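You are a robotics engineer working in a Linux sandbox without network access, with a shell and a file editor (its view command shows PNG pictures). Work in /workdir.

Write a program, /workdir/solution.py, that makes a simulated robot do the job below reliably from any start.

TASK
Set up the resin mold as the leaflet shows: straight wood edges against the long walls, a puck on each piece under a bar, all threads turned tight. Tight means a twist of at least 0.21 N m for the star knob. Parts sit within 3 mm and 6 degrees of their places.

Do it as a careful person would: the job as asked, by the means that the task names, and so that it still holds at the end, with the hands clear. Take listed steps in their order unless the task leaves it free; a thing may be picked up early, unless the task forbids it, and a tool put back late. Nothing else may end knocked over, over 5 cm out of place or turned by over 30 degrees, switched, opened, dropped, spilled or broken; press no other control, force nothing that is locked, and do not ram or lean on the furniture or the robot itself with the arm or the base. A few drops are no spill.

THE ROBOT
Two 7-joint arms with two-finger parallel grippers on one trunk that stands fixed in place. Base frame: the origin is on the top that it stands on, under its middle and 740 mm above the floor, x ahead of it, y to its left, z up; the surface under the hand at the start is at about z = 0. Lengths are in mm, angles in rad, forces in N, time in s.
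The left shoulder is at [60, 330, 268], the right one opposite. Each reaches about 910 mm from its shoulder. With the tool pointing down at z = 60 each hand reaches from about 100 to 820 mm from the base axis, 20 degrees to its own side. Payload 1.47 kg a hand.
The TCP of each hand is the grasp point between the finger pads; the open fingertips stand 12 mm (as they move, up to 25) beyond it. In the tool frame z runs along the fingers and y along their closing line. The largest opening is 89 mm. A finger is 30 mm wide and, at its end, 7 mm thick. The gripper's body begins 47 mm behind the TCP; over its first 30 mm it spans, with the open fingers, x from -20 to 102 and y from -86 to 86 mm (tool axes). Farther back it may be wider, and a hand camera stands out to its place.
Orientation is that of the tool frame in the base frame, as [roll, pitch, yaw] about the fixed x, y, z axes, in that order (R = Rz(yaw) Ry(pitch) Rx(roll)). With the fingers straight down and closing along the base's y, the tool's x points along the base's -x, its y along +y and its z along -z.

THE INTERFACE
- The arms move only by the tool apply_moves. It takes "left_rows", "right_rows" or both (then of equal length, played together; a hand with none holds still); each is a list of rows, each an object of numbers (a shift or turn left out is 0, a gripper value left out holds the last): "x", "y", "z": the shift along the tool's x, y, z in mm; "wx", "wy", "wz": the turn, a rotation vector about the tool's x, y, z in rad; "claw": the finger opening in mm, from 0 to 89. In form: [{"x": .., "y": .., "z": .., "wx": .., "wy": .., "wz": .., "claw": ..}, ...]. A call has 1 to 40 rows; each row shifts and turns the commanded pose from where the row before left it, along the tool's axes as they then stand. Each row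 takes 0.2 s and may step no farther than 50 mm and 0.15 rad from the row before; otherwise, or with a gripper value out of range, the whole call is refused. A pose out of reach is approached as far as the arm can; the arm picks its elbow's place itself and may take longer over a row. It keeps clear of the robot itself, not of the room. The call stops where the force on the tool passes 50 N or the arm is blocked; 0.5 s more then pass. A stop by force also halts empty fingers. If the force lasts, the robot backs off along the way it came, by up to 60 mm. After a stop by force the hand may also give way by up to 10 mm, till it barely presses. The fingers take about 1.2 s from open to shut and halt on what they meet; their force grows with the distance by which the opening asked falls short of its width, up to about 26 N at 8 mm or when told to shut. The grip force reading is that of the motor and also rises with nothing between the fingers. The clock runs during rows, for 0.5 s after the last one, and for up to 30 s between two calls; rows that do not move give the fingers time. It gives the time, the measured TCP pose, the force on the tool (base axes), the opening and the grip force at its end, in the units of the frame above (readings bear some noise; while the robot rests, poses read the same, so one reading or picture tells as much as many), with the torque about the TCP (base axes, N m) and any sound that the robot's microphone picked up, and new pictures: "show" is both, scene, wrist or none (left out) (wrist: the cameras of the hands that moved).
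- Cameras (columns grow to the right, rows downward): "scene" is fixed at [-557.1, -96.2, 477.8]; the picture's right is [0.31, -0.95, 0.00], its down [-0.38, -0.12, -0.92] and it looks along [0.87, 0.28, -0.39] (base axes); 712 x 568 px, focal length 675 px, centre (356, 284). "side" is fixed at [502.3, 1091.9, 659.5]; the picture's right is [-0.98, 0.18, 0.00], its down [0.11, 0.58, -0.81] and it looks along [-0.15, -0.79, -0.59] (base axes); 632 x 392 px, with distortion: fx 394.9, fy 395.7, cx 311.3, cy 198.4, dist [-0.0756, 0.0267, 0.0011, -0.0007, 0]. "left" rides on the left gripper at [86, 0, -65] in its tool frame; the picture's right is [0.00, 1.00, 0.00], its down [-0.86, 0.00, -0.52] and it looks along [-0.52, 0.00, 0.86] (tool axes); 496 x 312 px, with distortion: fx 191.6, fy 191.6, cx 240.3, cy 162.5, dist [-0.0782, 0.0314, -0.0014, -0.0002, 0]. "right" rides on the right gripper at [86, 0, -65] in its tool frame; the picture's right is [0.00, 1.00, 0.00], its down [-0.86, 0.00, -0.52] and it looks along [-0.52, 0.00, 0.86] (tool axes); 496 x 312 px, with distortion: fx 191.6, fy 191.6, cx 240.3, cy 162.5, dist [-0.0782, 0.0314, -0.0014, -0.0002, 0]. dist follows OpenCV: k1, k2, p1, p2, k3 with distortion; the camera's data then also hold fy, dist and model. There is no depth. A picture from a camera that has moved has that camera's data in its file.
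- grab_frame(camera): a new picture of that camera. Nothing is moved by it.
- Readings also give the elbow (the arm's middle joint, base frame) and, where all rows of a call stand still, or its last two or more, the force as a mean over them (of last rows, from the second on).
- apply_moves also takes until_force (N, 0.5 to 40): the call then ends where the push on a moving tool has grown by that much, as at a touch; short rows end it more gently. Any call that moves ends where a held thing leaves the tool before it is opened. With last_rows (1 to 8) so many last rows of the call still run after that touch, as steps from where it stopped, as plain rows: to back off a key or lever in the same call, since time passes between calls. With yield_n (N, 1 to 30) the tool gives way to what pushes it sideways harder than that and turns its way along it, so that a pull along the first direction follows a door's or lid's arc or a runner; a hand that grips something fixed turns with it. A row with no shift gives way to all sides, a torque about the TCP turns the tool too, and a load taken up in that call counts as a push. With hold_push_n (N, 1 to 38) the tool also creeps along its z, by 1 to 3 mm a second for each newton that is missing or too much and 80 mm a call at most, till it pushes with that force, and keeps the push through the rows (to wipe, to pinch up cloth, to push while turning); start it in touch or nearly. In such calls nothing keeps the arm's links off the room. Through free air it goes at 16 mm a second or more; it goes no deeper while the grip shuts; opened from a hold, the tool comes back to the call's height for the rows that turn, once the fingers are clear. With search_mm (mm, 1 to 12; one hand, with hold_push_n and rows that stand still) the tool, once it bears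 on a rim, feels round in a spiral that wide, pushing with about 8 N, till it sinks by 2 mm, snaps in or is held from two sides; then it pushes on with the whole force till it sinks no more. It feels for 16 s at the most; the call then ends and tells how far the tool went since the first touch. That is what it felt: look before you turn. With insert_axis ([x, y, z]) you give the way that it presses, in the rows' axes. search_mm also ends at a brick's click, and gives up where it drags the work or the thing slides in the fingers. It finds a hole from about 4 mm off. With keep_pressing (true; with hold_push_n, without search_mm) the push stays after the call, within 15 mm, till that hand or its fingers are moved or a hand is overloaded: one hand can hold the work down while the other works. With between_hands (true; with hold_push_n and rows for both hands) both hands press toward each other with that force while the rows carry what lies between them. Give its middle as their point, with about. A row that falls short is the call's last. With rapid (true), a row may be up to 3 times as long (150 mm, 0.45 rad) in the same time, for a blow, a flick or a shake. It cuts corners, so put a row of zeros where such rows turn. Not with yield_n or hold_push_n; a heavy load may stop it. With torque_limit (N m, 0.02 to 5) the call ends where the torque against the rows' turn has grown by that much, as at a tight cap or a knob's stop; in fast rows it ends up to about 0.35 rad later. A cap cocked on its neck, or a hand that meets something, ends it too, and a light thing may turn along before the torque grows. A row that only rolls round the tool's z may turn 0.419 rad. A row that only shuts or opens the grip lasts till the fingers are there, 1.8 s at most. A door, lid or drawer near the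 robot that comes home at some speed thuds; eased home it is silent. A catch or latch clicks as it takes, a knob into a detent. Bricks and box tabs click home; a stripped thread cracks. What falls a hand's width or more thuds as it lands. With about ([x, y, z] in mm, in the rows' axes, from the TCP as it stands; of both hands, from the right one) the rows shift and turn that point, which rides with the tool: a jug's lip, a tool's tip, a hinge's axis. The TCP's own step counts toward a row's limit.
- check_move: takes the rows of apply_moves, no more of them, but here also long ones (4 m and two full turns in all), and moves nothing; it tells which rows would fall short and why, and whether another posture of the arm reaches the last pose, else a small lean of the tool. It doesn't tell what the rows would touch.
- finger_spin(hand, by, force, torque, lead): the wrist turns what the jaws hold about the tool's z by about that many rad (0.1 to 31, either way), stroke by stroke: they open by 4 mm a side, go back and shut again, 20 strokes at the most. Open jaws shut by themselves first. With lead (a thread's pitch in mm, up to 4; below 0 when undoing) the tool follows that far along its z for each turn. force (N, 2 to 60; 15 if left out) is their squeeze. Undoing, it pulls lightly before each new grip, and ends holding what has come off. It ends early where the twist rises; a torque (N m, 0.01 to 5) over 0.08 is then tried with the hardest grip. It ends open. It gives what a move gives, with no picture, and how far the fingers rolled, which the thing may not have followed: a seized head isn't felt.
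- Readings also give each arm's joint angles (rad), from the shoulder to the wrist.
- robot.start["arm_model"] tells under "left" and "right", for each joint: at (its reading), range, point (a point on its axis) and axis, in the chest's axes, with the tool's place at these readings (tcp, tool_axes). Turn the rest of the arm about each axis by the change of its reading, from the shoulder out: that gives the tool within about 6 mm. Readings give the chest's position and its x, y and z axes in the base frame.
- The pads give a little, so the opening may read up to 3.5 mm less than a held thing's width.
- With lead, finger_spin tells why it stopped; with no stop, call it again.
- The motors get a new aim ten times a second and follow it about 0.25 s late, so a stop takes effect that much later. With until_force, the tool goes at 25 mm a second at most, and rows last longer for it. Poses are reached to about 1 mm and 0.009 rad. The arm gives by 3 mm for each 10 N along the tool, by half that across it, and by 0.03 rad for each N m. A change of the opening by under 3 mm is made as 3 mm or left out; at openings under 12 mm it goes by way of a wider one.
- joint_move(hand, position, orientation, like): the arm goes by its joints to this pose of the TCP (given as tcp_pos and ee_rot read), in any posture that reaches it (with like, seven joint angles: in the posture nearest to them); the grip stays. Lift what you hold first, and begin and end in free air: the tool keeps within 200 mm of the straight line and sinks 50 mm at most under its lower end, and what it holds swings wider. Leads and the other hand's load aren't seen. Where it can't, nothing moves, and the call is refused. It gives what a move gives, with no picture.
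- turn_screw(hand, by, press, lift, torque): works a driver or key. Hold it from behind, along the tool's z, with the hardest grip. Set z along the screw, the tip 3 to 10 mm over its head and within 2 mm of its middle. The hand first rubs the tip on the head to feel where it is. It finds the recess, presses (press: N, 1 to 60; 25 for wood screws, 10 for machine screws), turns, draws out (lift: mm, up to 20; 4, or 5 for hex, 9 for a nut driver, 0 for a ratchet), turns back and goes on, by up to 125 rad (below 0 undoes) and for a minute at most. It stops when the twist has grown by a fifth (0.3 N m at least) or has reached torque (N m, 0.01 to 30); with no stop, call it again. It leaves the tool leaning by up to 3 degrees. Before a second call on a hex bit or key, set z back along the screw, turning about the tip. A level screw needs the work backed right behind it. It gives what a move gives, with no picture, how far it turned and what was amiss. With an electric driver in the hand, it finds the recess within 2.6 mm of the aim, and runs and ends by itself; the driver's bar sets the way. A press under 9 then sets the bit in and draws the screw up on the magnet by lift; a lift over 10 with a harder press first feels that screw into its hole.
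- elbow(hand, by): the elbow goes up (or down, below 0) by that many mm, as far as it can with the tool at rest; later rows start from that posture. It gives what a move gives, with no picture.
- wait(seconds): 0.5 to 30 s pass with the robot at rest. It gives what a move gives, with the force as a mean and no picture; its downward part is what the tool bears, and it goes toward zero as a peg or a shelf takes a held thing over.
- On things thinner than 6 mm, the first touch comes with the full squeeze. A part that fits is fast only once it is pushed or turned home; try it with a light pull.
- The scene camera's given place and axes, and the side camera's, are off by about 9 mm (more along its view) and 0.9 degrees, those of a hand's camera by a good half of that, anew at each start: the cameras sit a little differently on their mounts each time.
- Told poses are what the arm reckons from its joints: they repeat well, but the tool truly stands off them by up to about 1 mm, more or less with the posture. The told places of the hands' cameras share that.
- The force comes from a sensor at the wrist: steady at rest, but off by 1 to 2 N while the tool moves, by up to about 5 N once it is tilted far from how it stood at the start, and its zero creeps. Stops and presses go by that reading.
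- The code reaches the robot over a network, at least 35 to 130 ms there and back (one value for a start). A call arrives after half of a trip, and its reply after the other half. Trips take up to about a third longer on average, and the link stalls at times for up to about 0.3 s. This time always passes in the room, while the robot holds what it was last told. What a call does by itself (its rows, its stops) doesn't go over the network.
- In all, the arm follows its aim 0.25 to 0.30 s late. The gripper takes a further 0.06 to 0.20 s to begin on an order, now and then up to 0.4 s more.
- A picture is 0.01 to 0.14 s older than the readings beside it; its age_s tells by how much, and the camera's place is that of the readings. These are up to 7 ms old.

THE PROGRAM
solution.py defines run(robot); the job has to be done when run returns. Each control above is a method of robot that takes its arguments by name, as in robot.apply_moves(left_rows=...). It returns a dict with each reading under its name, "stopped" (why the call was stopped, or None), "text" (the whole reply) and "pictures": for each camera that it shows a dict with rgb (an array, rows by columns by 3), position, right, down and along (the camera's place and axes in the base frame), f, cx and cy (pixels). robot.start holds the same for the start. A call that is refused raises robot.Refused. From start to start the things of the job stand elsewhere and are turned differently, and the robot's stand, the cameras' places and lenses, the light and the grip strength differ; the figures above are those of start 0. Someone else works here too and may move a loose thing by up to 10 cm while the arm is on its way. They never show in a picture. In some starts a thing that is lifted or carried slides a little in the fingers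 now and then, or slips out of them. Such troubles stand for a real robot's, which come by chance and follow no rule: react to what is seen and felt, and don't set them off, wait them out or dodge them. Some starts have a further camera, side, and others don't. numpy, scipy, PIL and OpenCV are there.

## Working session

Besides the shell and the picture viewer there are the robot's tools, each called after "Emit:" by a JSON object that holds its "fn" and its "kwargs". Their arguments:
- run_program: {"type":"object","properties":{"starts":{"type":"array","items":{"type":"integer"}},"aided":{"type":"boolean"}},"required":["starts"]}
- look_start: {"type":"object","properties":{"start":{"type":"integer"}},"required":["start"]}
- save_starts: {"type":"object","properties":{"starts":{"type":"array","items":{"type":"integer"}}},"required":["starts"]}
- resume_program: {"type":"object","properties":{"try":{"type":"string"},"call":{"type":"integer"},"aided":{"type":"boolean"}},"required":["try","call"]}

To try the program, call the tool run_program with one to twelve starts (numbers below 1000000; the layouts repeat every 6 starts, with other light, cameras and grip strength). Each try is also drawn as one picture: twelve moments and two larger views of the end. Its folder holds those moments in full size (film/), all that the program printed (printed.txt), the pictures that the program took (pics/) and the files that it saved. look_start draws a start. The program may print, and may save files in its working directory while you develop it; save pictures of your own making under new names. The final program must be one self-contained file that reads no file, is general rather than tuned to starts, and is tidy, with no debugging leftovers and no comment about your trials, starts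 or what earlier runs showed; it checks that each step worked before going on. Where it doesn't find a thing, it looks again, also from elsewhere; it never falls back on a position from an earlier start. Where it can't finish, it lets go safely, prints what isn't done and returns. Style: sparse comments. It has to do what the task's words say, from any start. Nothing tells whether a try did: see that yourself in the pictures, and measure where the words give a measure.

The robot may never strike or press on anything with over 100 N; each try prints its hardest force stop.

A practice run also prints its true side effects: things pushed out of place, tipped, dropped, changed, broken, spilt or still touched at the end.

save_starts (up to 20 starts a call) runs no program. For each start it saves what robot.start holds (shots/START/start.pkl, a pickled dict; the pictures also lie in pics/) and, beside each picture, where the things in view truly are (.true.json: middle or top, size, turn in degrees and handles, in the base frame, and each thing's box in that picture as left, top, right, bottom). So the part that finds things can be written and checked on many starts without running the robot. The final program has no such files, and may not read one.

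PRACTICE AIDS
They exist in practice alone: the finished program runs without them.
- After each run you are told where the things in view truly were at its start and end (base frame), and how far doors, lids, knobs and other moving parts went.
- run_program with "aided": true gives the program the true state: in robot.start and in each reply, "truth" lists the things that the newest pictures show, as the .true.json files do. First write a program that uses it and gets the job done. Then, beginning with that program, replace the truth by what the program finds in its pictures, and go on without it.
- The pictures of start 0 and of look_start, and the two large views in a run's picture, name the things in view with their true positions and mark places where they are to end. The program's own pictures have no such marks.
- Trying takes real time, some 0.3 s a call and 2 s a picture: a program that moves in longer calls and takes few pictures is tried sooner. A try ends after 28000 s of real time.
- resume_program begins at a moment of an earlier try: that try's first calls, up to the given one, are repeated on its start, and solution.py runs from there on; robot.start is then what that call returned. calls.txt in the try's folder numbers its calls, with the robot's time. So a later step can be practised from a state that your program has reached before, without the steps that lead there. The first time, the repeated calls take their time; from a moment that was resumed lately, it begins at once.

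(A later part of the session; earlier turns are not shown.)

```bash
cd /workdir; ls; wc -l src/*.py; cat src/m1_geo.py
```

```text
dev
pics
runs
shots
solution.py
src
src_ctx5
start0
tools
view
  181 src/m1_geo.py
  131 src/m2_kin.py
  273 src/m3_vision.py
  112 src/m4_world.py
  325 src/m5_arm.py
  720 src/m6_job.py
 1742 total
"""Sets up the resin mold: walls, wood, pucks, bars and star knobs. Lengths in mm."""
import itertools
from contextlib import contextmanager
from functools import reduce

import cv2
import numpy as np
from scipy import ndimage
from scipy.sparse.csgraph import dijkstra
from scipy.spatial.transform import Rotation as Rot


class Trouble(Exception):
    """A step did not work out and may be tried again."""


def log(*a):
    pass


# ---------------------------------------------------------------- geometry

def norm(v):
    return np.sqrt(np.einsum("...i,...i", v, v))


def unit(v):
    return v / np.maximum(norm(v), 1e-9)[..., None]


def rz(a):
    c, s, o = np.cos(a), np.sin(a), np.zeros_like(a, float)
    return np.stack([c, -s, o, s, c, o, o, o, o + 1], -1).reshape(np.shape(a) + (3, 3))


def ry(a):
    c, s, o = np.cos(a), np.sin(a), np.zeros_like(a, float)
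    return np.stack([c, o, s, o, o + 1, o, -s, o, c], -1).reshape(np.shape(a) + (3, 3))


def frame(R, p=(0, 0, 0)):
    T = np.eye(4)
    T[:3, :3], T[:3, 3] = R, p
    return T


def at(x=0.0, y=0.0, z=0.0, yaw=0.0):
    return frame(rz(yaw), (x, y, z))


def twist(v):
    return frame(Rot.from_rotvec(v[3:]).as_matrix(), v[:3])


def inv(T):
    return frame(T[:3, :3].T, -T[:3, :3].T @ T[:3, 3])


def apply(T, P):
    return P @ T[:3, :3].T + T[:3, 3]


def between(A, B):
    D = inv(A) @ B
    return np.r_[D[:3, 3], Rot.from_matrix(D[:3, :3]).as_rotvec()]


def yaw_of(T):
    return np.arctan2(T[1, 0], T[0, 0])


def lifted(P, z):
    return np.concatenate([P, np.full(P.shape[:-1] + (1,), float(z))], -1)


def beyond(*excess):
    """Signed distance from a solid, given how far points lie outside it in each direction."""
    return np.sqrt(sum(np.maximum(d, 0) ** 2 for d in excess)) + np.minimum(reduce(np.maximum, excess), 0)


def box_distance(P, half, height):
    return beyond(abs(P[..., 0]) - half[0], abs(P[..., 1]) - half[1], abs(P[..., 2] - height / 2) - height / 2)


def post_distance(P, x, y, radius, top):
    return beyond(np.sqrt((P[..., 0] - x) ** 2 + (P[..., 1] - y) ** 2) - radius, P[..., 2] - top)


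def ball_gaps(C, r, D, s):
    """Clearance of each ball (C, r) from the balls (D, s), for many postures."""
    square = norm(C)[:, None] ** 2 + norm(D)[..., None] ** 2 - 2 * D @ C.swapaxes(1, 2)
    return (np.sqrt(abs(square)) - s[:, None]).min(1) - r


def grid(low, high, cell):
    return np.stack(np.meshgrid(*[np.arange(a, b, cell) for a, b in zip(low, high)], indexing="ij"), -1)


def rectangle(length, width):
    return np.array([[-1, -1], [1, -1], [1, 1], [-1, 1]]) * [length / 2, width / 2]


def circle(radius, count=24):
    a = np.linspace(0, 2 * np.pi, count, endpoint=False)
    return radius * np.c_[np.cos(a), np.sin(a)]


def rim(polygon, step):
    """Points along a counterclockwise polygon and their outward normals."""
    points, normals = [], []
    for a, b in zip(polygon, np.roll(polygon, -1, 0)):
        count = max(1, int(norm(b - a) / step))
        for t in (np.arange(count) + 1) / (count + 1):
            points.append(a + t * (b - a))
            normals.append(unit(b - a)[::-1] * [1, -1])
    return np.array(points), np.array(normals)


# ---------------------------------------------------------------- the kit

class Kind:
    def __init__(self, name, colour, outline, height, ways, holes=(), bore=3.6, foot=0, bevel=0.0):
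        self.name, self.colour, self.outline, self.height, self.bevel = name, colour, outline, height, bevel
        self.ways = ways  # orientations that look alike; 0 for round parts
        self.foot = foot  # height at which the outline begins
        self.half = abs(outline).max(0)
        self.points, self.normals = rim(outline, 2 if self.half[1] < 30 else 3)
        self.bores = np.array([p + (x, 0) for x in holes for p in circle(bore, 16)]).reshape(-1, 2)
        self.bore_normals = np.tile(-circle(1, 16), (len(holes), 1))
        cells = grid(0.8 - self.half, self.half, 1.5 if self.half[1] < 30 else 10).reshape(-1, 2)
        depth, turned = (np.array([cv2.pointPolygonTest(np.float32(outline), p, True) for p in (s * cells).tolist()])
                         for s in (1, -1))
        self.inside = cells[depth > 2]
        self.notches = cells[(depth < -1) & (turned > 1.5)]

    def turns(self):
        count = self.ways or 12
        return [at(yaw=2 * np.pi * i / count) for i in range(count)]

    def distance(self, P):
        if self.ways:
            return box_distance(P, self.half, self.height)
        return beyond(norm(P[..., :2]) - self.half[0], abs(P[..., 2] - self.height / 2) - self.height / 2)


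def grooved_wall():
    notches = [[(x + 6.5, 10), (x + 6.5, 5), (x - 6.5, 5), (x - 6.5, 10)] for x in (112, 0, -112)]
    return np.array([(-128, -10), (128, -10), (128, 10), *sum(notches, []), (-128, 10)], float)


def live_edge(widths):
    x = np.r_[-49, np.arange(-45, 46, 5), 49]
    y = np.r_[widths[0], widths, widths[-1]] - 20.5
    return np.array([(-49, -20.5), (49, -20.5), *zip(x[::-1], y[::-1])])


BASE = Kind("base", "white", rectangle(280, 180), 14.5, 2)
LONG = Kind("long wall", "blue", grooved_wall(), 40, 1, (-56, 56))
CROSS = Kind("cross wall", "blue", rectangle(124, 12), 40, 2)
WALNUT = Kind("walnut piece", "brown", live_edge(
    [31.4, 30.4, 30.3, 31, 31.8, 32.2, 32.3, 32.7, 34, 36.6, 39.2, 40.4, 40.5, 39.9, 39.2, 39, 39, 38.1, 36.5]), 24, 1)
MAPLE = Kind("maple piece", "tan", live_edge(
    [32.8, 34, 36, 38.5, 40.4, 40.8, 40.5, 39.6, 39.2, 39.2, 38.8, 37.4, 35.5, 33, 31.4, 30.6, 31.2, 31.8, 32.4]), 24, 1)
PUCK = Kind("puck", "red", circle(12.5), 16, 0, bevel=0.45)
BAR = Kind("clamp bar", "white", rectangle(168, 24), 10, 2, (-68, 68))
KNOB = Kind("star knob", "black", circle(14.6), 20, 0, (0,), bore=3.0, foot=8)
WOOD = (WALNUT, MAPLE)

STUDS = [(x, y) for x in (-56, 56) for y in (-68, 68)]
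STUD_TOP = 79

# The leaflet's steps: each kind and its places on the base, whose +y points to the leaflet.
STEPS = [
    (LONG, [at(0, 68, 15, np.pi), at(0, -68, 15)]),
    (CROSS, [at(x, 0, 15, np.pi / 2) for x in (0, -112, 112)]),
    (WALNUT, [at(x, -37.5, 15) for x in (-56, 56)]),
    (MAPLE, [at(x, 37.5, 15, np.pi) for x in (-56, 56)]),
    (PUCK, [at(x, y, 39) for x in (-56, 56) for y in (-40, 40)]),
    (BAR, [at(x, 0, 55, np.pi / 2) for x in (-56, 56)]),
    (KNOB, [at(x, y, 65) for x, y in STUDS]),
]
```

```bash
cd /workdir; cat src/m2_kin.py src/m3_vision.py
```

```text
# ---------------------------------------------------------------- the robot's shape

UPPER = np.array([52.5, 0, 293.0])
FORE = np.array([-77.5, 0, 342.5])
HAND = np.array([-76.0, 0, 246.8])
FLIP = np.diag([-1.0, -1.0, 1.0])
DOWN = np.diag([1.0, -1.0, -1.0])
CAMERA = frame(ry(-0.543) @ rz(np.pi / 2), (85.7, 0, -65.2))
OPEN = 89.0

# Capsules of the left arm: link, both ends, radius.
LINKS = [
    (0, (0, 0, -110), (0, 20, 0), 46), (1, (0, -72, 0), (0, -72, 95), 46), (1, (0, -36, 105), (0, 0, 115), 46),
    (1, (0, 0, 150), (0, 0, 220), 45), (2, (-30, -8, -40), (0, -20, 0), 45), (3, (0, 55, 0), (-77.5, 35, 70), 44),
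    (3, (-77.5, 0, 100), (-77.5, 0, 170), 42), (4, (0, 20, -140), (0, 40, -110), 36),
    (4, (0, 40, -75), (0, 40, 0), 35), (5, (0, -25, 0), (-76, 0, 0), 43), (5, (-76, 0, 35), (-76, 0, 100), 41)]


def reach_of_tips(opening):
    return np.sqrt(54.7 ** 2 - (opening / 2 - 9.5) ** 2) - 30


def hand_balls(opening):
    """The gripper as balls (x, y, z, radius) in the tool frame."""
    tip, y = reach_of_tips(opening), opening / 2
    side = [(x, y + 3.5, tip - z, 3.5) for x in np.linspace(-12, 12, 5) for z in (3, 9, 16, 24, 33, 42)]
    side += [(x, y + r, tip - z, r) for x in (-3, 3) for z, r in ((17, 6), (24, 6), (32, 6), (43, 7.5), (58, 13))]
    side += [(x, 37 + 0.81 * y, tip - z, 12) for x in (-6, 6) for z in (68, 80)]
    side += [(0, 45, -88, 18), (0, 24, -68, 24), (0, 16, -100, 33), (0, 12, -130, 35)]
    side += [(-46, 9, z, 17) for z in (-91, -109)]
    middle = [(0, 0, -68, 24), (91, 0, -81, 25), (60, 0, -105, 10)]
    return np.vstack([side, np.array(side) * [1, -1, 1, 1], middle])


class Chain:
    def __init__(self, start, hand):
        model = start["arm_model"][hand]
        self.shoulder = np.add(model["point"][0], start["chest position"])
        self.range = np.array(model["range"])
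        up = np.sign(model["axis"][0][2])
        self.sign = np.array([up, 1, up, 1, up, 1, up])
        balls = [(link, p * [1, -up, 1], r) for link, a, b, r in LINKS
                 for p in np.linspace(a, b, 2 + int(norm(np.subtract(a, b)) / 45))]
        self.link, self.centre, self.radius = map(np.array, zip(*balls))

    def frames(self, q):
        q = np.asarray(q) * self.sign
        R, axes = np.eye(3), []
        for j in range(7):
            R = R @ (ry if j % 2 else rz)(q[..., j])
            axes.append(R)
        elbow = self.shoulder + axes[2] @ UPPER
        wrist = elbow + axes[3] @ FORE
        return axes, elbow, wrist, wrist + axes[5] @ HAND, R @ FLIP

    def pose(self, q):
        p, R = self.frames(q)[3:]
        return frame(R, p)

    def balls(self, Q, hand):
        """Centres and radii of the balls of the arm and of the given hand, for many postures."""
        axes, elbow, wrist, p, R = self.frames(Q)
        origins = [0 * elbow + self.shoulder, elbow, wrist]
        parts = [origins[k // 2][:, None] + self.centre[self.link == k] @ axes[k].swapaxes(1, 2) for k in range(6)]
        parts.append(p[:, None] + hand[:, :3] @ R.swapaxes(1, 2))
        return np.concatenate(parts, 1), np.r_[self.radius, hand[:, 3]]

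    def postures(self, T, count=120):
        """The postures that reach a tool pose, sampled over the last joint."""
        q7 = np.linspace(-2.85, 2.85, count)
        R6 = T[:3, :3] @ FLIP @ rz(-q7)
        reach = T[:3, 3] - R6 @ HAND - self.shoulder
        l1, l2 = norm(UPPER), norm(FORE)
        bend = (norm(reach) ** 2 - l1 ** 2 - l2 ** 2) / (2 * l1 * l2)
        keep = abs(bend) < 0.985
        q7, R6, u = q7[keep], R6[keep], unit(reach[keep])
        q4 = np.arccos(bend[keep]) + np.arctan2(UPPER[0], UPPER[2]) - np.arctan2(FORE[0], FORE[2])
        w = unit(UPPER + ry(q4) @ FORE)
        fore = ry(q4)[..., 2]
        along = (fore * w).sum(-1)
        across = fore - along[:, None] * w
        lean = (R6[..., 1] * u).sum(-1)
        e1 = R6[..., 1] - lean[:, None] * u
        cos = -along * lean / np.maximum(norm(across) * norm(e1), 1e-9)
        e1, across = unit(e1), unit(across)
        found = []
        for side in (1, -1):
            n = cos[:, None] * e1 + side * np.sqrt(np.clip(1 - cos ** 2, 0, 1))[:, None] * np.cross(u, e1)
            R3 = np.stack([u, n, np.cross(u, n)], -1) @ np.stack([w, across, np.cross(w, across)], -2)
            M = (R3 @ ry(q4)).swapaxes(1, 2) @ R6
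            q5, q6 = np.arctan2(-M[:, 0, 1], M[:, 1, 1]), np.arctan2(-M[:, 2, 0], M[:, 2, 2])
            for s in (1, -1):
                q1 = np.arctan2(s * R3[:, 1, 2], s * R3[:, 0, 2])
                q2 = s * np.arccos(np.clip(R3[:, 2, 2], -1, 1))
                q3 = np.arctan2(s * R3[:, 2, 1], -s * R3[:, 2, 0])
                found.append((np.stack([q1, q2, q3, q4, q5, q6, q7], -1) * self.sign)[abs(cos) <= 1])
        Q = np.concatenate(found)
        return Q[(self.slack(Q) > 0.2) & (abs(Q[:, 2]) < 1.9) & (abs(Q[:, 4]) < 1.9)]

    def folded(self, radius, z):
        """The plain posture with the tool straight down, so far ahead of the shoulder and so high."""
        wrist = np.array([radius + HAND[0], z + HAND[2] - self.shoulder[2]])
        l1, l2 = norm(UPPER), norm(FORE)
        bend = np.arccos((wrist @ wrist - l1 ** 2 - l2 ** 2) / (2 * l1 * l2))
        q2 = np.arctan2(*wrist) - np.arctan2(l2 * np.sin(bend), l1 + l2 * np.cos(bend)) - np.arctan2(*UPPER[::2])
        q4 = bend + np.arctan2(*UPPER[::2]) - np.arctan2(*FORE[::2])
        return np.array([0, q2, 0, q4, 0, np.pi - q2 - q4, 0])

    def slack(self, q):
        return np.minimum(q - self.range[:, 0], self.range[:, 1] - q).min(-1)

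    def jacobian(self, q):
        axes, elbow, wrist, p, R = self.frames(q)
        pivots = [self.shoulder] * 3 + [elbow, wrist, wrist, p]
        columns = []
        for j in range(7):
            axis = axes[j][..., 1 if j % 2 else 2] * self.sign[j]
            columns.append(np.concatenate([np.cross(axis, p - pivots[j]) / 300, axis], -1))
        return np.stack(columns, -1), p, R

    def follow(self, q, T):
        """The posture that a short straight move to T leads to."""
        for _ in range(3):
            J, p, R = self.jacobian(q)
            turn = Rot.from_matrix(T[:3, :3] @ R.swapaxes(-1, -2)).as_rotvec()
            error = np.concatenate([(T[:3, 3] - p) / 300, turn], -1)
            Jt = J.swapaxes(-1, -2)
            q = q + (Jt @ np.linalg.solve(J @ Jt + 1e-4 * np.eye(6), error[..., None]))[..., 0]
        return q


# ---------------------------------------------------------------- pictures

class View:
    """A hand camera's picture, with its colours judged against the green table."""

    def __init__(self, picture, arm):
        axes = np.array([picture["right"], picture["down"], picture["along"]]).T
        self.told = frame(Rot.from_matrix(axes).as_matrix(), picture["position"])
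        self.tool = self.told @ inv(CAMERA)
        self.hand, self.mount = arm.name, arm.mount
        self.lens = [picture[k] for k in ("f", "cx", "cy")] + list(picture["dist"][:4])
        self.rgb = np.float32(picture["rgb"])
        self.clear = self.past_fingers(arm.opening)
        smooth = cv2.GaussianBlur(self.rgb, (0, 0), 0.6) + 6
        r, g, b = np.moveaxis(smooth, -1, 0)
        table = (g > 1.05 * r) & (g > 1.08 * b) & (g > 60) & (r > 0.65 * g) & (b > 0.62 * g)
        if table.mean() > 0.04:
            arm.green = np.median(smooth[table], 0)
        self.colours = colour_masks(np.log(smooth / arm.green))

    @property
    def pose(self):
        return self.told @ twist(self.mount)

    def project(self, P, pose=None):
        X = apply(inv(self.pose if pose is None else pose), P)
        f, cx, cy, k1, k2, p1, p2 = self.lens
        x, y = np.moveaxis(X[..., :2] / np.maximum(X[..., 2:], 1e-3), -1, 0).clip(-5, 5)
        r2 = x * x + y * y
        g = 1 + k1 * r2 + k2 * r2 * r2
        return np.stack([f * (x * g + 2 * p1 * x * y + p2 * (r2 + 2 * x * x)) + cx,
                         f * (y * g + 2 * p2 * x * y + p1 * (r2 + 2 * y * y)) + cy], -1)

    def past_fingers(self, opening):
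        mask = np.ones(self.rgb.shape[:2], np.uint8)
        tip, y = reach_of_tips(opening), opening / 2
        for side in (1, -1):
            corners = [(x, side * (y + dy), tip + dz) for x in (-17, 17)
                       for dy, dz in ((-2, 2), (9, 2), (-2, -45), (32, -60))]
            u = self.project(np.array(corners), CAMERA @ twist(self.mount))
            cv2.fillConvexPoly(mask, cv2.convexHull(np.int32(u.round())), 0)
        mask[:2] = mask[-2:] = mask[:, :2] = mask[:, -2:] = 0
        return mask

    def closeness(self, xy):
        """How well table places are seen: 1 from 300 mm right above."""
        eye = self.pose[:3, 3]
        return (300 * eye[2] / (norm(xy - eye[:2]) ** 2 + eye[2] ** 2)) ** 3

    def sees(self, P):
        return sample(self.clear, self.project(P), cv2.INTER_NEAREST) > 0

    def shows(self, colour, u):
        return sample(self.colours[colour] * self.clear, u, cv2.INTER_NEAREST)


def sample(image, u, how=cv2.INTER_LINEAR):
    flat = np.float32(u).reshape(-1, 2)
    padded = np.pad(flat, ((0, -len(flat) % 512 + 512), (0, 0))).reshape(-1, 512, 2)
    values = cv2.remap(image, padded, None, how).reshape(-1, *image.shape[2:])
    return values[:len(flat)].reshape(u.shape[:-1] + image.shape[2:])


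def colour_masks(logs):
    red, light, blue = logs[..., 0] - logs[..., 1], logs[..., 1], logs[..., 2] - logs[..., 1]
    wood = (red > 0.16) & (red < 0.68) & (red - blue > 0.15)
    grey = (red > 0.09) & (red < 0.33) & (blue > 0.04) & (blue < 0.28)
    masks = {
        "green": (red > -0.17) & (red < 0.09) & (abs(blue) < 0.11) & (light > -0.7),
        "blue": (red < -0.1) & (blue > 0.24),
        "red": red > 0.68,
        "tan": wood & (light - 3 * blue > -0.2),
        "brown": wood & (light - 3 * blue < 0.15),
        "white": grey & (light > -0.25),
        "shade": (red < 0) & (light < -0.42),
        "black": (grey & (light < -0.12)) | ((light < -0.95) & (abs(red - 0.1) < 0.22) & (abs(blue) < 0.25)),
    }
    masks["solid"] = ~masks["green"]
    return {name: np.uint8(mask) for name, mask in masks.items()}


# ---------------------------------------------------------------- fitting outlines

def edge_matches(view, kind, T, reach, edges="outline"):
    """Model points of the kind at pose T, the edges found near them, and the edges' normals.

    edges is "outline", "top" for the upper part of that, or "all" to add the creases within it.
    """
    eye = apply(inv(T), view.pose[:3, 3])
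    facing = ((eye[:2] - kind.points) * kind.normals).sum(1) > 0
    points, top = kind.points - kind.bevel * kind.normals, kind.height - kind.bevel
    groups = [(points[~facing], kind.normals[~facing], top, False),
              (kind.bores, kind.bore_normals, kind.height, True),
              (points[facing], kind.normals[facing], kind.foot + kind.bevel, False),
              (points[facing], kind.normals[facing], top, True)]
    groups = groups[:2 + ("top", "outline", "all").index(edges)]
    P = np.concatenate([lifted(group[0], group[2]) for group in groups])
    N = lifted(np.concatenate([group[1] for group in groups]), 0)
    inner = np.concatenate([np.full(len(group[0]), group[3]) for group in groups])
    u = view.project(apply(T, P))
    n = unit(view.project(apply(T, P + 0.1 * np.cross(N, [0, 0, 1]))) - u)[:, ::-1] * [1, -1]
    n *= np.sign(((view.project(apply(T, P + 0.1 * N)) - u) * n).sum(1))[:, None]
    s = np.arange(-reach - 3, reach + 3.1, 0.5)
    line = u[:, None] + s[:, None] * n[:, None]
    profile = sample(view.rgb, line)
    step = norm(profile[:, 4:] - profile[:, :-4])
    own = view.shows(kind.colour, line)
    outside = view.shows("green", line) if kind is BASE else sample(view.clear, line, cv2.INTER_NEAREST) > own
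    valid = own[:, :-10] & (outside[:, 10:] | inner[:, None])
    score = step[:, 3:-3] * valid * np.exp(-0.5 * (s[5:-5] / reach) ** 2)
    peak = score.argmax(1)[:, None] + np.arange(7)
    strength = np.take_along_axis(step, peak, 1)
    weight = np.maximum(strength - 0.4 * strength.max(1, keepdims=True), 1e-6)
    offset = (weight * s[peak + 2]).sum(1) / weight.sum(1)
    good = (score.max(1) > 10) & (abs(strength.argmax(1) - 3) <= 1)
    return P[good], (u + offset[:, None] * n)[good], n[good]


def robust_fit(model, count, kinds, sigma, reaches, edges="outline"):
    """Fits x, with a prior about zero, so that the outlines lie on the pictures' edges.

    model(x) lists (view, camera pose, part pose). Returns x, its spread and the count of matching points.
    """
    x, sigma = np.zeros(count), np.asarray(sigma, float)
    for reach in reaches:
        matches = []
        for kind, (view, camera, T) in zip(kinds, model(x)):
            matches.append(edge_matches(view, kind, view.pose @ inv(camera) @ T, reach, edges))

        def misfit(y):
            return np.concatenate([((view.project(apply(T, P), camera) - u) * n).sum(1)
                                   for (view, camera, T), (P, u, n) in zip(model(y), matches)])

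        # Blur moves all edges of an outline in or out alike; that is fitted too.
        r0 = misfit(x)
        blur = 0.3 * np.repeat(np.eye(len(matches)), [len(m[0]) for m in matches], 0)
        J = np.c_[np.stack([(misfit(x + 1e-3 * d) - r0) * 1e3 for d in np.diag(sigma)], 1), blur]
        dx, prior = np.zeros((2, J.shape[1]))
        prior[:count] = x / np.maximum(sigma, 1e-9)
        for scale in np.geomspace(reach, max(0.4, reach / 5), 6):
            w = 1 / (1 + ((r0 + J @ dx) / scale) ** 2) ** 2
            H = (J.T * w) @ J + np.eye(len(dx))
            dx = -np.linalg.solve(H, (J.T * w) @ r0 + prior)
        x = x + dx[:count] * sigma
    return x, np.sqrt(np.diag(np.linalg.inv(H)))[:count] * sigma, int((abs(r0 + J @ dx) < 0.8).sum())


def fit_pose(views, kind, T, sigma, reaches, edges="outline"):
    """Refines the pose T; sigma says how far it may shift and turn along its own axes."""
    x, spread, count = robust_fit(lambda y: [(v, v.pose, T @ twist(y)) for v in views], 6,
                                  [kind] * len(views), sigma, reaches, edges)
    return T @ twist(x), spread, count


def calibrate(views, base, arms):
    """Finds how each camera sits on its hand, and the base's pose, from the base's outline."""
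    first = {arm.name: 3 + 6 * i for i, arm in enumerate(arms)}
    old = np.concatenate([np.zeros(3)] + [arm.mount for arm in arms])

    def model(y):
        T = base @ at(y[0], y[1], 0, y[2])
        return [(v, v.told @ twist((old + y)[first[v.hand]:][:6]), T) for v in views]

    sigma = [10, 10, 0.05] + [6, 6, 10, 0.012, 0.012, 0.012] * len(arms)
    x, spread, count = robust_fit(model, len(sigma), [BASE] * len(views), sigma, (12, 8, 4, 2, 2), "top")
    for arm in arms:
        arm.mount[:] = (old + x)[first[arm.name]:][:6]
    return base @ at(x[0], x[1], 0, x[2]), spread, count


# ---------------------------------------------------------------- finding parts

def evidence(views, colour, cells, heights):
    """From -1 where the table shows through, to 1 where something of that colour fills the heights."""
    pro, contra = np.zeros((2,) + cells.shape[:-1])
    for view in views:
        weight = view.closeness(cells)
        near = weight > 0.01
        u = np.stack([view.project(lifted(cells[near], z)) for z in heights])
        empty = view.shows("green", u).max(0) | view.shows("shade", u[-1])
        pro[near] += weight[near] * (view.shows(colour, u).min(0) > empty)
        contra[near] += weight[near] * empty
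    return (pro - contra) / (pro + contra + 0.01)


def stencil(polygon, yaw, cell, border):
    half = int((norm(polygon).max() + border) / cell) + 3
    image = np.zeros((8 * half + 4,) * 2, np.uint8)
    cv2.fillPoly(image, [np.int32(((polygon @ rz(yaw)[:2, :2].T)[:, ::-1] / cell + half) * 4 + 2)], 1)
    outside = cv2.distanceTransform(1 - image, cv2.DIST_L2, 3) * cell / 4
    inner, ring = (cv2.resize(np.float32(m), (2 * half + 1,) * 2, interpolation=cv2.INTER_AREA)
                   for m in (image, (outside > cell / 2) & (outside < border)))
    return inner / inner.sum() - ring / ring.sum()


def best_matches(field, stencils):
    """The best score at each cell over the stencils' turns, and that turn."""
    best, turn = np.full(field.shape, -9, np.float32), np.zeros(field.shape)
    for yaw, kernel in stencils:
        score = cv2.filter2D(np.float32(field), -1, kernel, borderType=cv2.BORDER_CONSTANT)
        turn[score > best] = yaw
        best = np.maximum(best, score)
    return best, turn


def detect(views, kind, region, taken, colour=None):
    """Lists (score, pose) of likely parts of the kind in a region of the table, the best first.

    taken(points) tells which places are filled by known things.
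    """
    cell, colour = 5 if kind is BASE else 2, colour or kind.colour
    heights = np.linspace(kind.foot + 2, kind.height - 1, 3)
    coarse = grid(*region, 5)
    likely = (evidence(views, colour, coarse, heights[2:]) > 0) & ~taken(lifted(coarse, 1))
    span = 2 * np.pi / kind.ways if kind.ways else 1e-3
    stencils = [(a, stencil(kind.outline, a, cell, 3.5 * cell)) for a in np.arange(0, span, 1.6 * cell / kind.half[0])]
    found = []
    for box in ndimage.find_objects(ndimage.label(ndimage.binary_dilation(likely, iterations=4))[0]):
        if likely[box].sum() * 25 < 0.8 * kind.half.prod():
            continue
        cells = grid(coarse[box][0, 0], coarse[box][-1, -1], cell)
        field = np.where(taken(lifted(cells, 1)), -0.5, evidence(views, colour, cells, heights))
        best, turn = best_matches(field, stencils)
        while best.max() > 0.6:
            i = np.unravel_index(best.argmax(), best.shape)
            found.append((float(best[i]), at(*cells[i], 0, turn[i])))
            best[kind.distance(apply(inv(found[-1][1]), lifted(cells, 1))) < kind.half[1]] = -9
    return sorted(found, key=lambda f: -f[0])


def shares(view, kind, T):
    """The shares of a part's top that are in view, that show its colour, and that show bare table."""
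    P = apply(T, lifted(kind.inside, kind.height))
    seen, u = view.sees(P), view.project(P)
    return [seen.mean()] + [view.shows(c, u).sum() / max(seen.sum(), 1) for c in (kind.colour, "green")]


def right_way_round(views, kind, T):
    """T or its half turn, whichever has the notches where the pictures show them."""
    if kind.ways != 1:
        return T
    vote = 0
    for view in views:
        top, gone, kept = (apply(T, lifted(P, kind.height)) for P in (kind.inside, kind.notches, -kind.notches))
        both = view.sees(gone) & view.sees(kept)
        if both.any() and view.sees(top).any():
            colour = np.median(sample(view.rgb, view.project(top[view.sees(top)])), 0)
            odd = [norm(sample(view.rgb, view.project(P[both])) - colour).clip(0, 60).sum() for P in (gone, kept)]
            vote += view.closeness(T[:2, 3]) * (odd[0] - odd[1])
    return T if vote >= 0 else T @ at(yaw=np.pi)


def find_leaflet(views, base):
    """The pose of the leaflet's lower edge, with +y toward its back."""
    cells = grid(base[:2, 3] - 560, base[:2, 3] + 560, 5)
    field = evidence(views, "white", cells, [6])
    field[BASE.distance(apply(inv(base), lifted(cells, 1))) < 8] = -1
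    local = lifted(grid((-260, -260), (261, 261), 5), 0)

    def kernel(yaw):
        x, y, _ = np.moveaxis(local @ rz(yaw), -1, 0)
        sheet, front = (abs(x) < 212) & (y > 0) & (y < 16), (abs(x) < 212) & (y < 0) & (y > -16)
        flanks = (abs(abs(x) - 228) < 14) & (abs(y - 4) < 12)
        return yaw, np.float32(sheet / sheet.sum() - 0.7 * front / front.sum() - 0.3 * flanks / flanks.sum())

    yaws = yaw_of(base) + np.add.outer([0, np.pi], np.arange(-0.5, 0.5, 0.02)).ravel()
    best, turn = best_matches(field, map(kernel, yaws))
    away = ((cells - base[:2, 3]) * np.stack([-np.sin(turn), np.cos(turn)], -1)).sum(-1)
    best[(away < 70) | (away > 350)] = -9
    i = np.unravel_index(best.argmax(), best.shape)
    return at(*cells[i], 0, turn[i]) if best[i] > 1.1 else None
```

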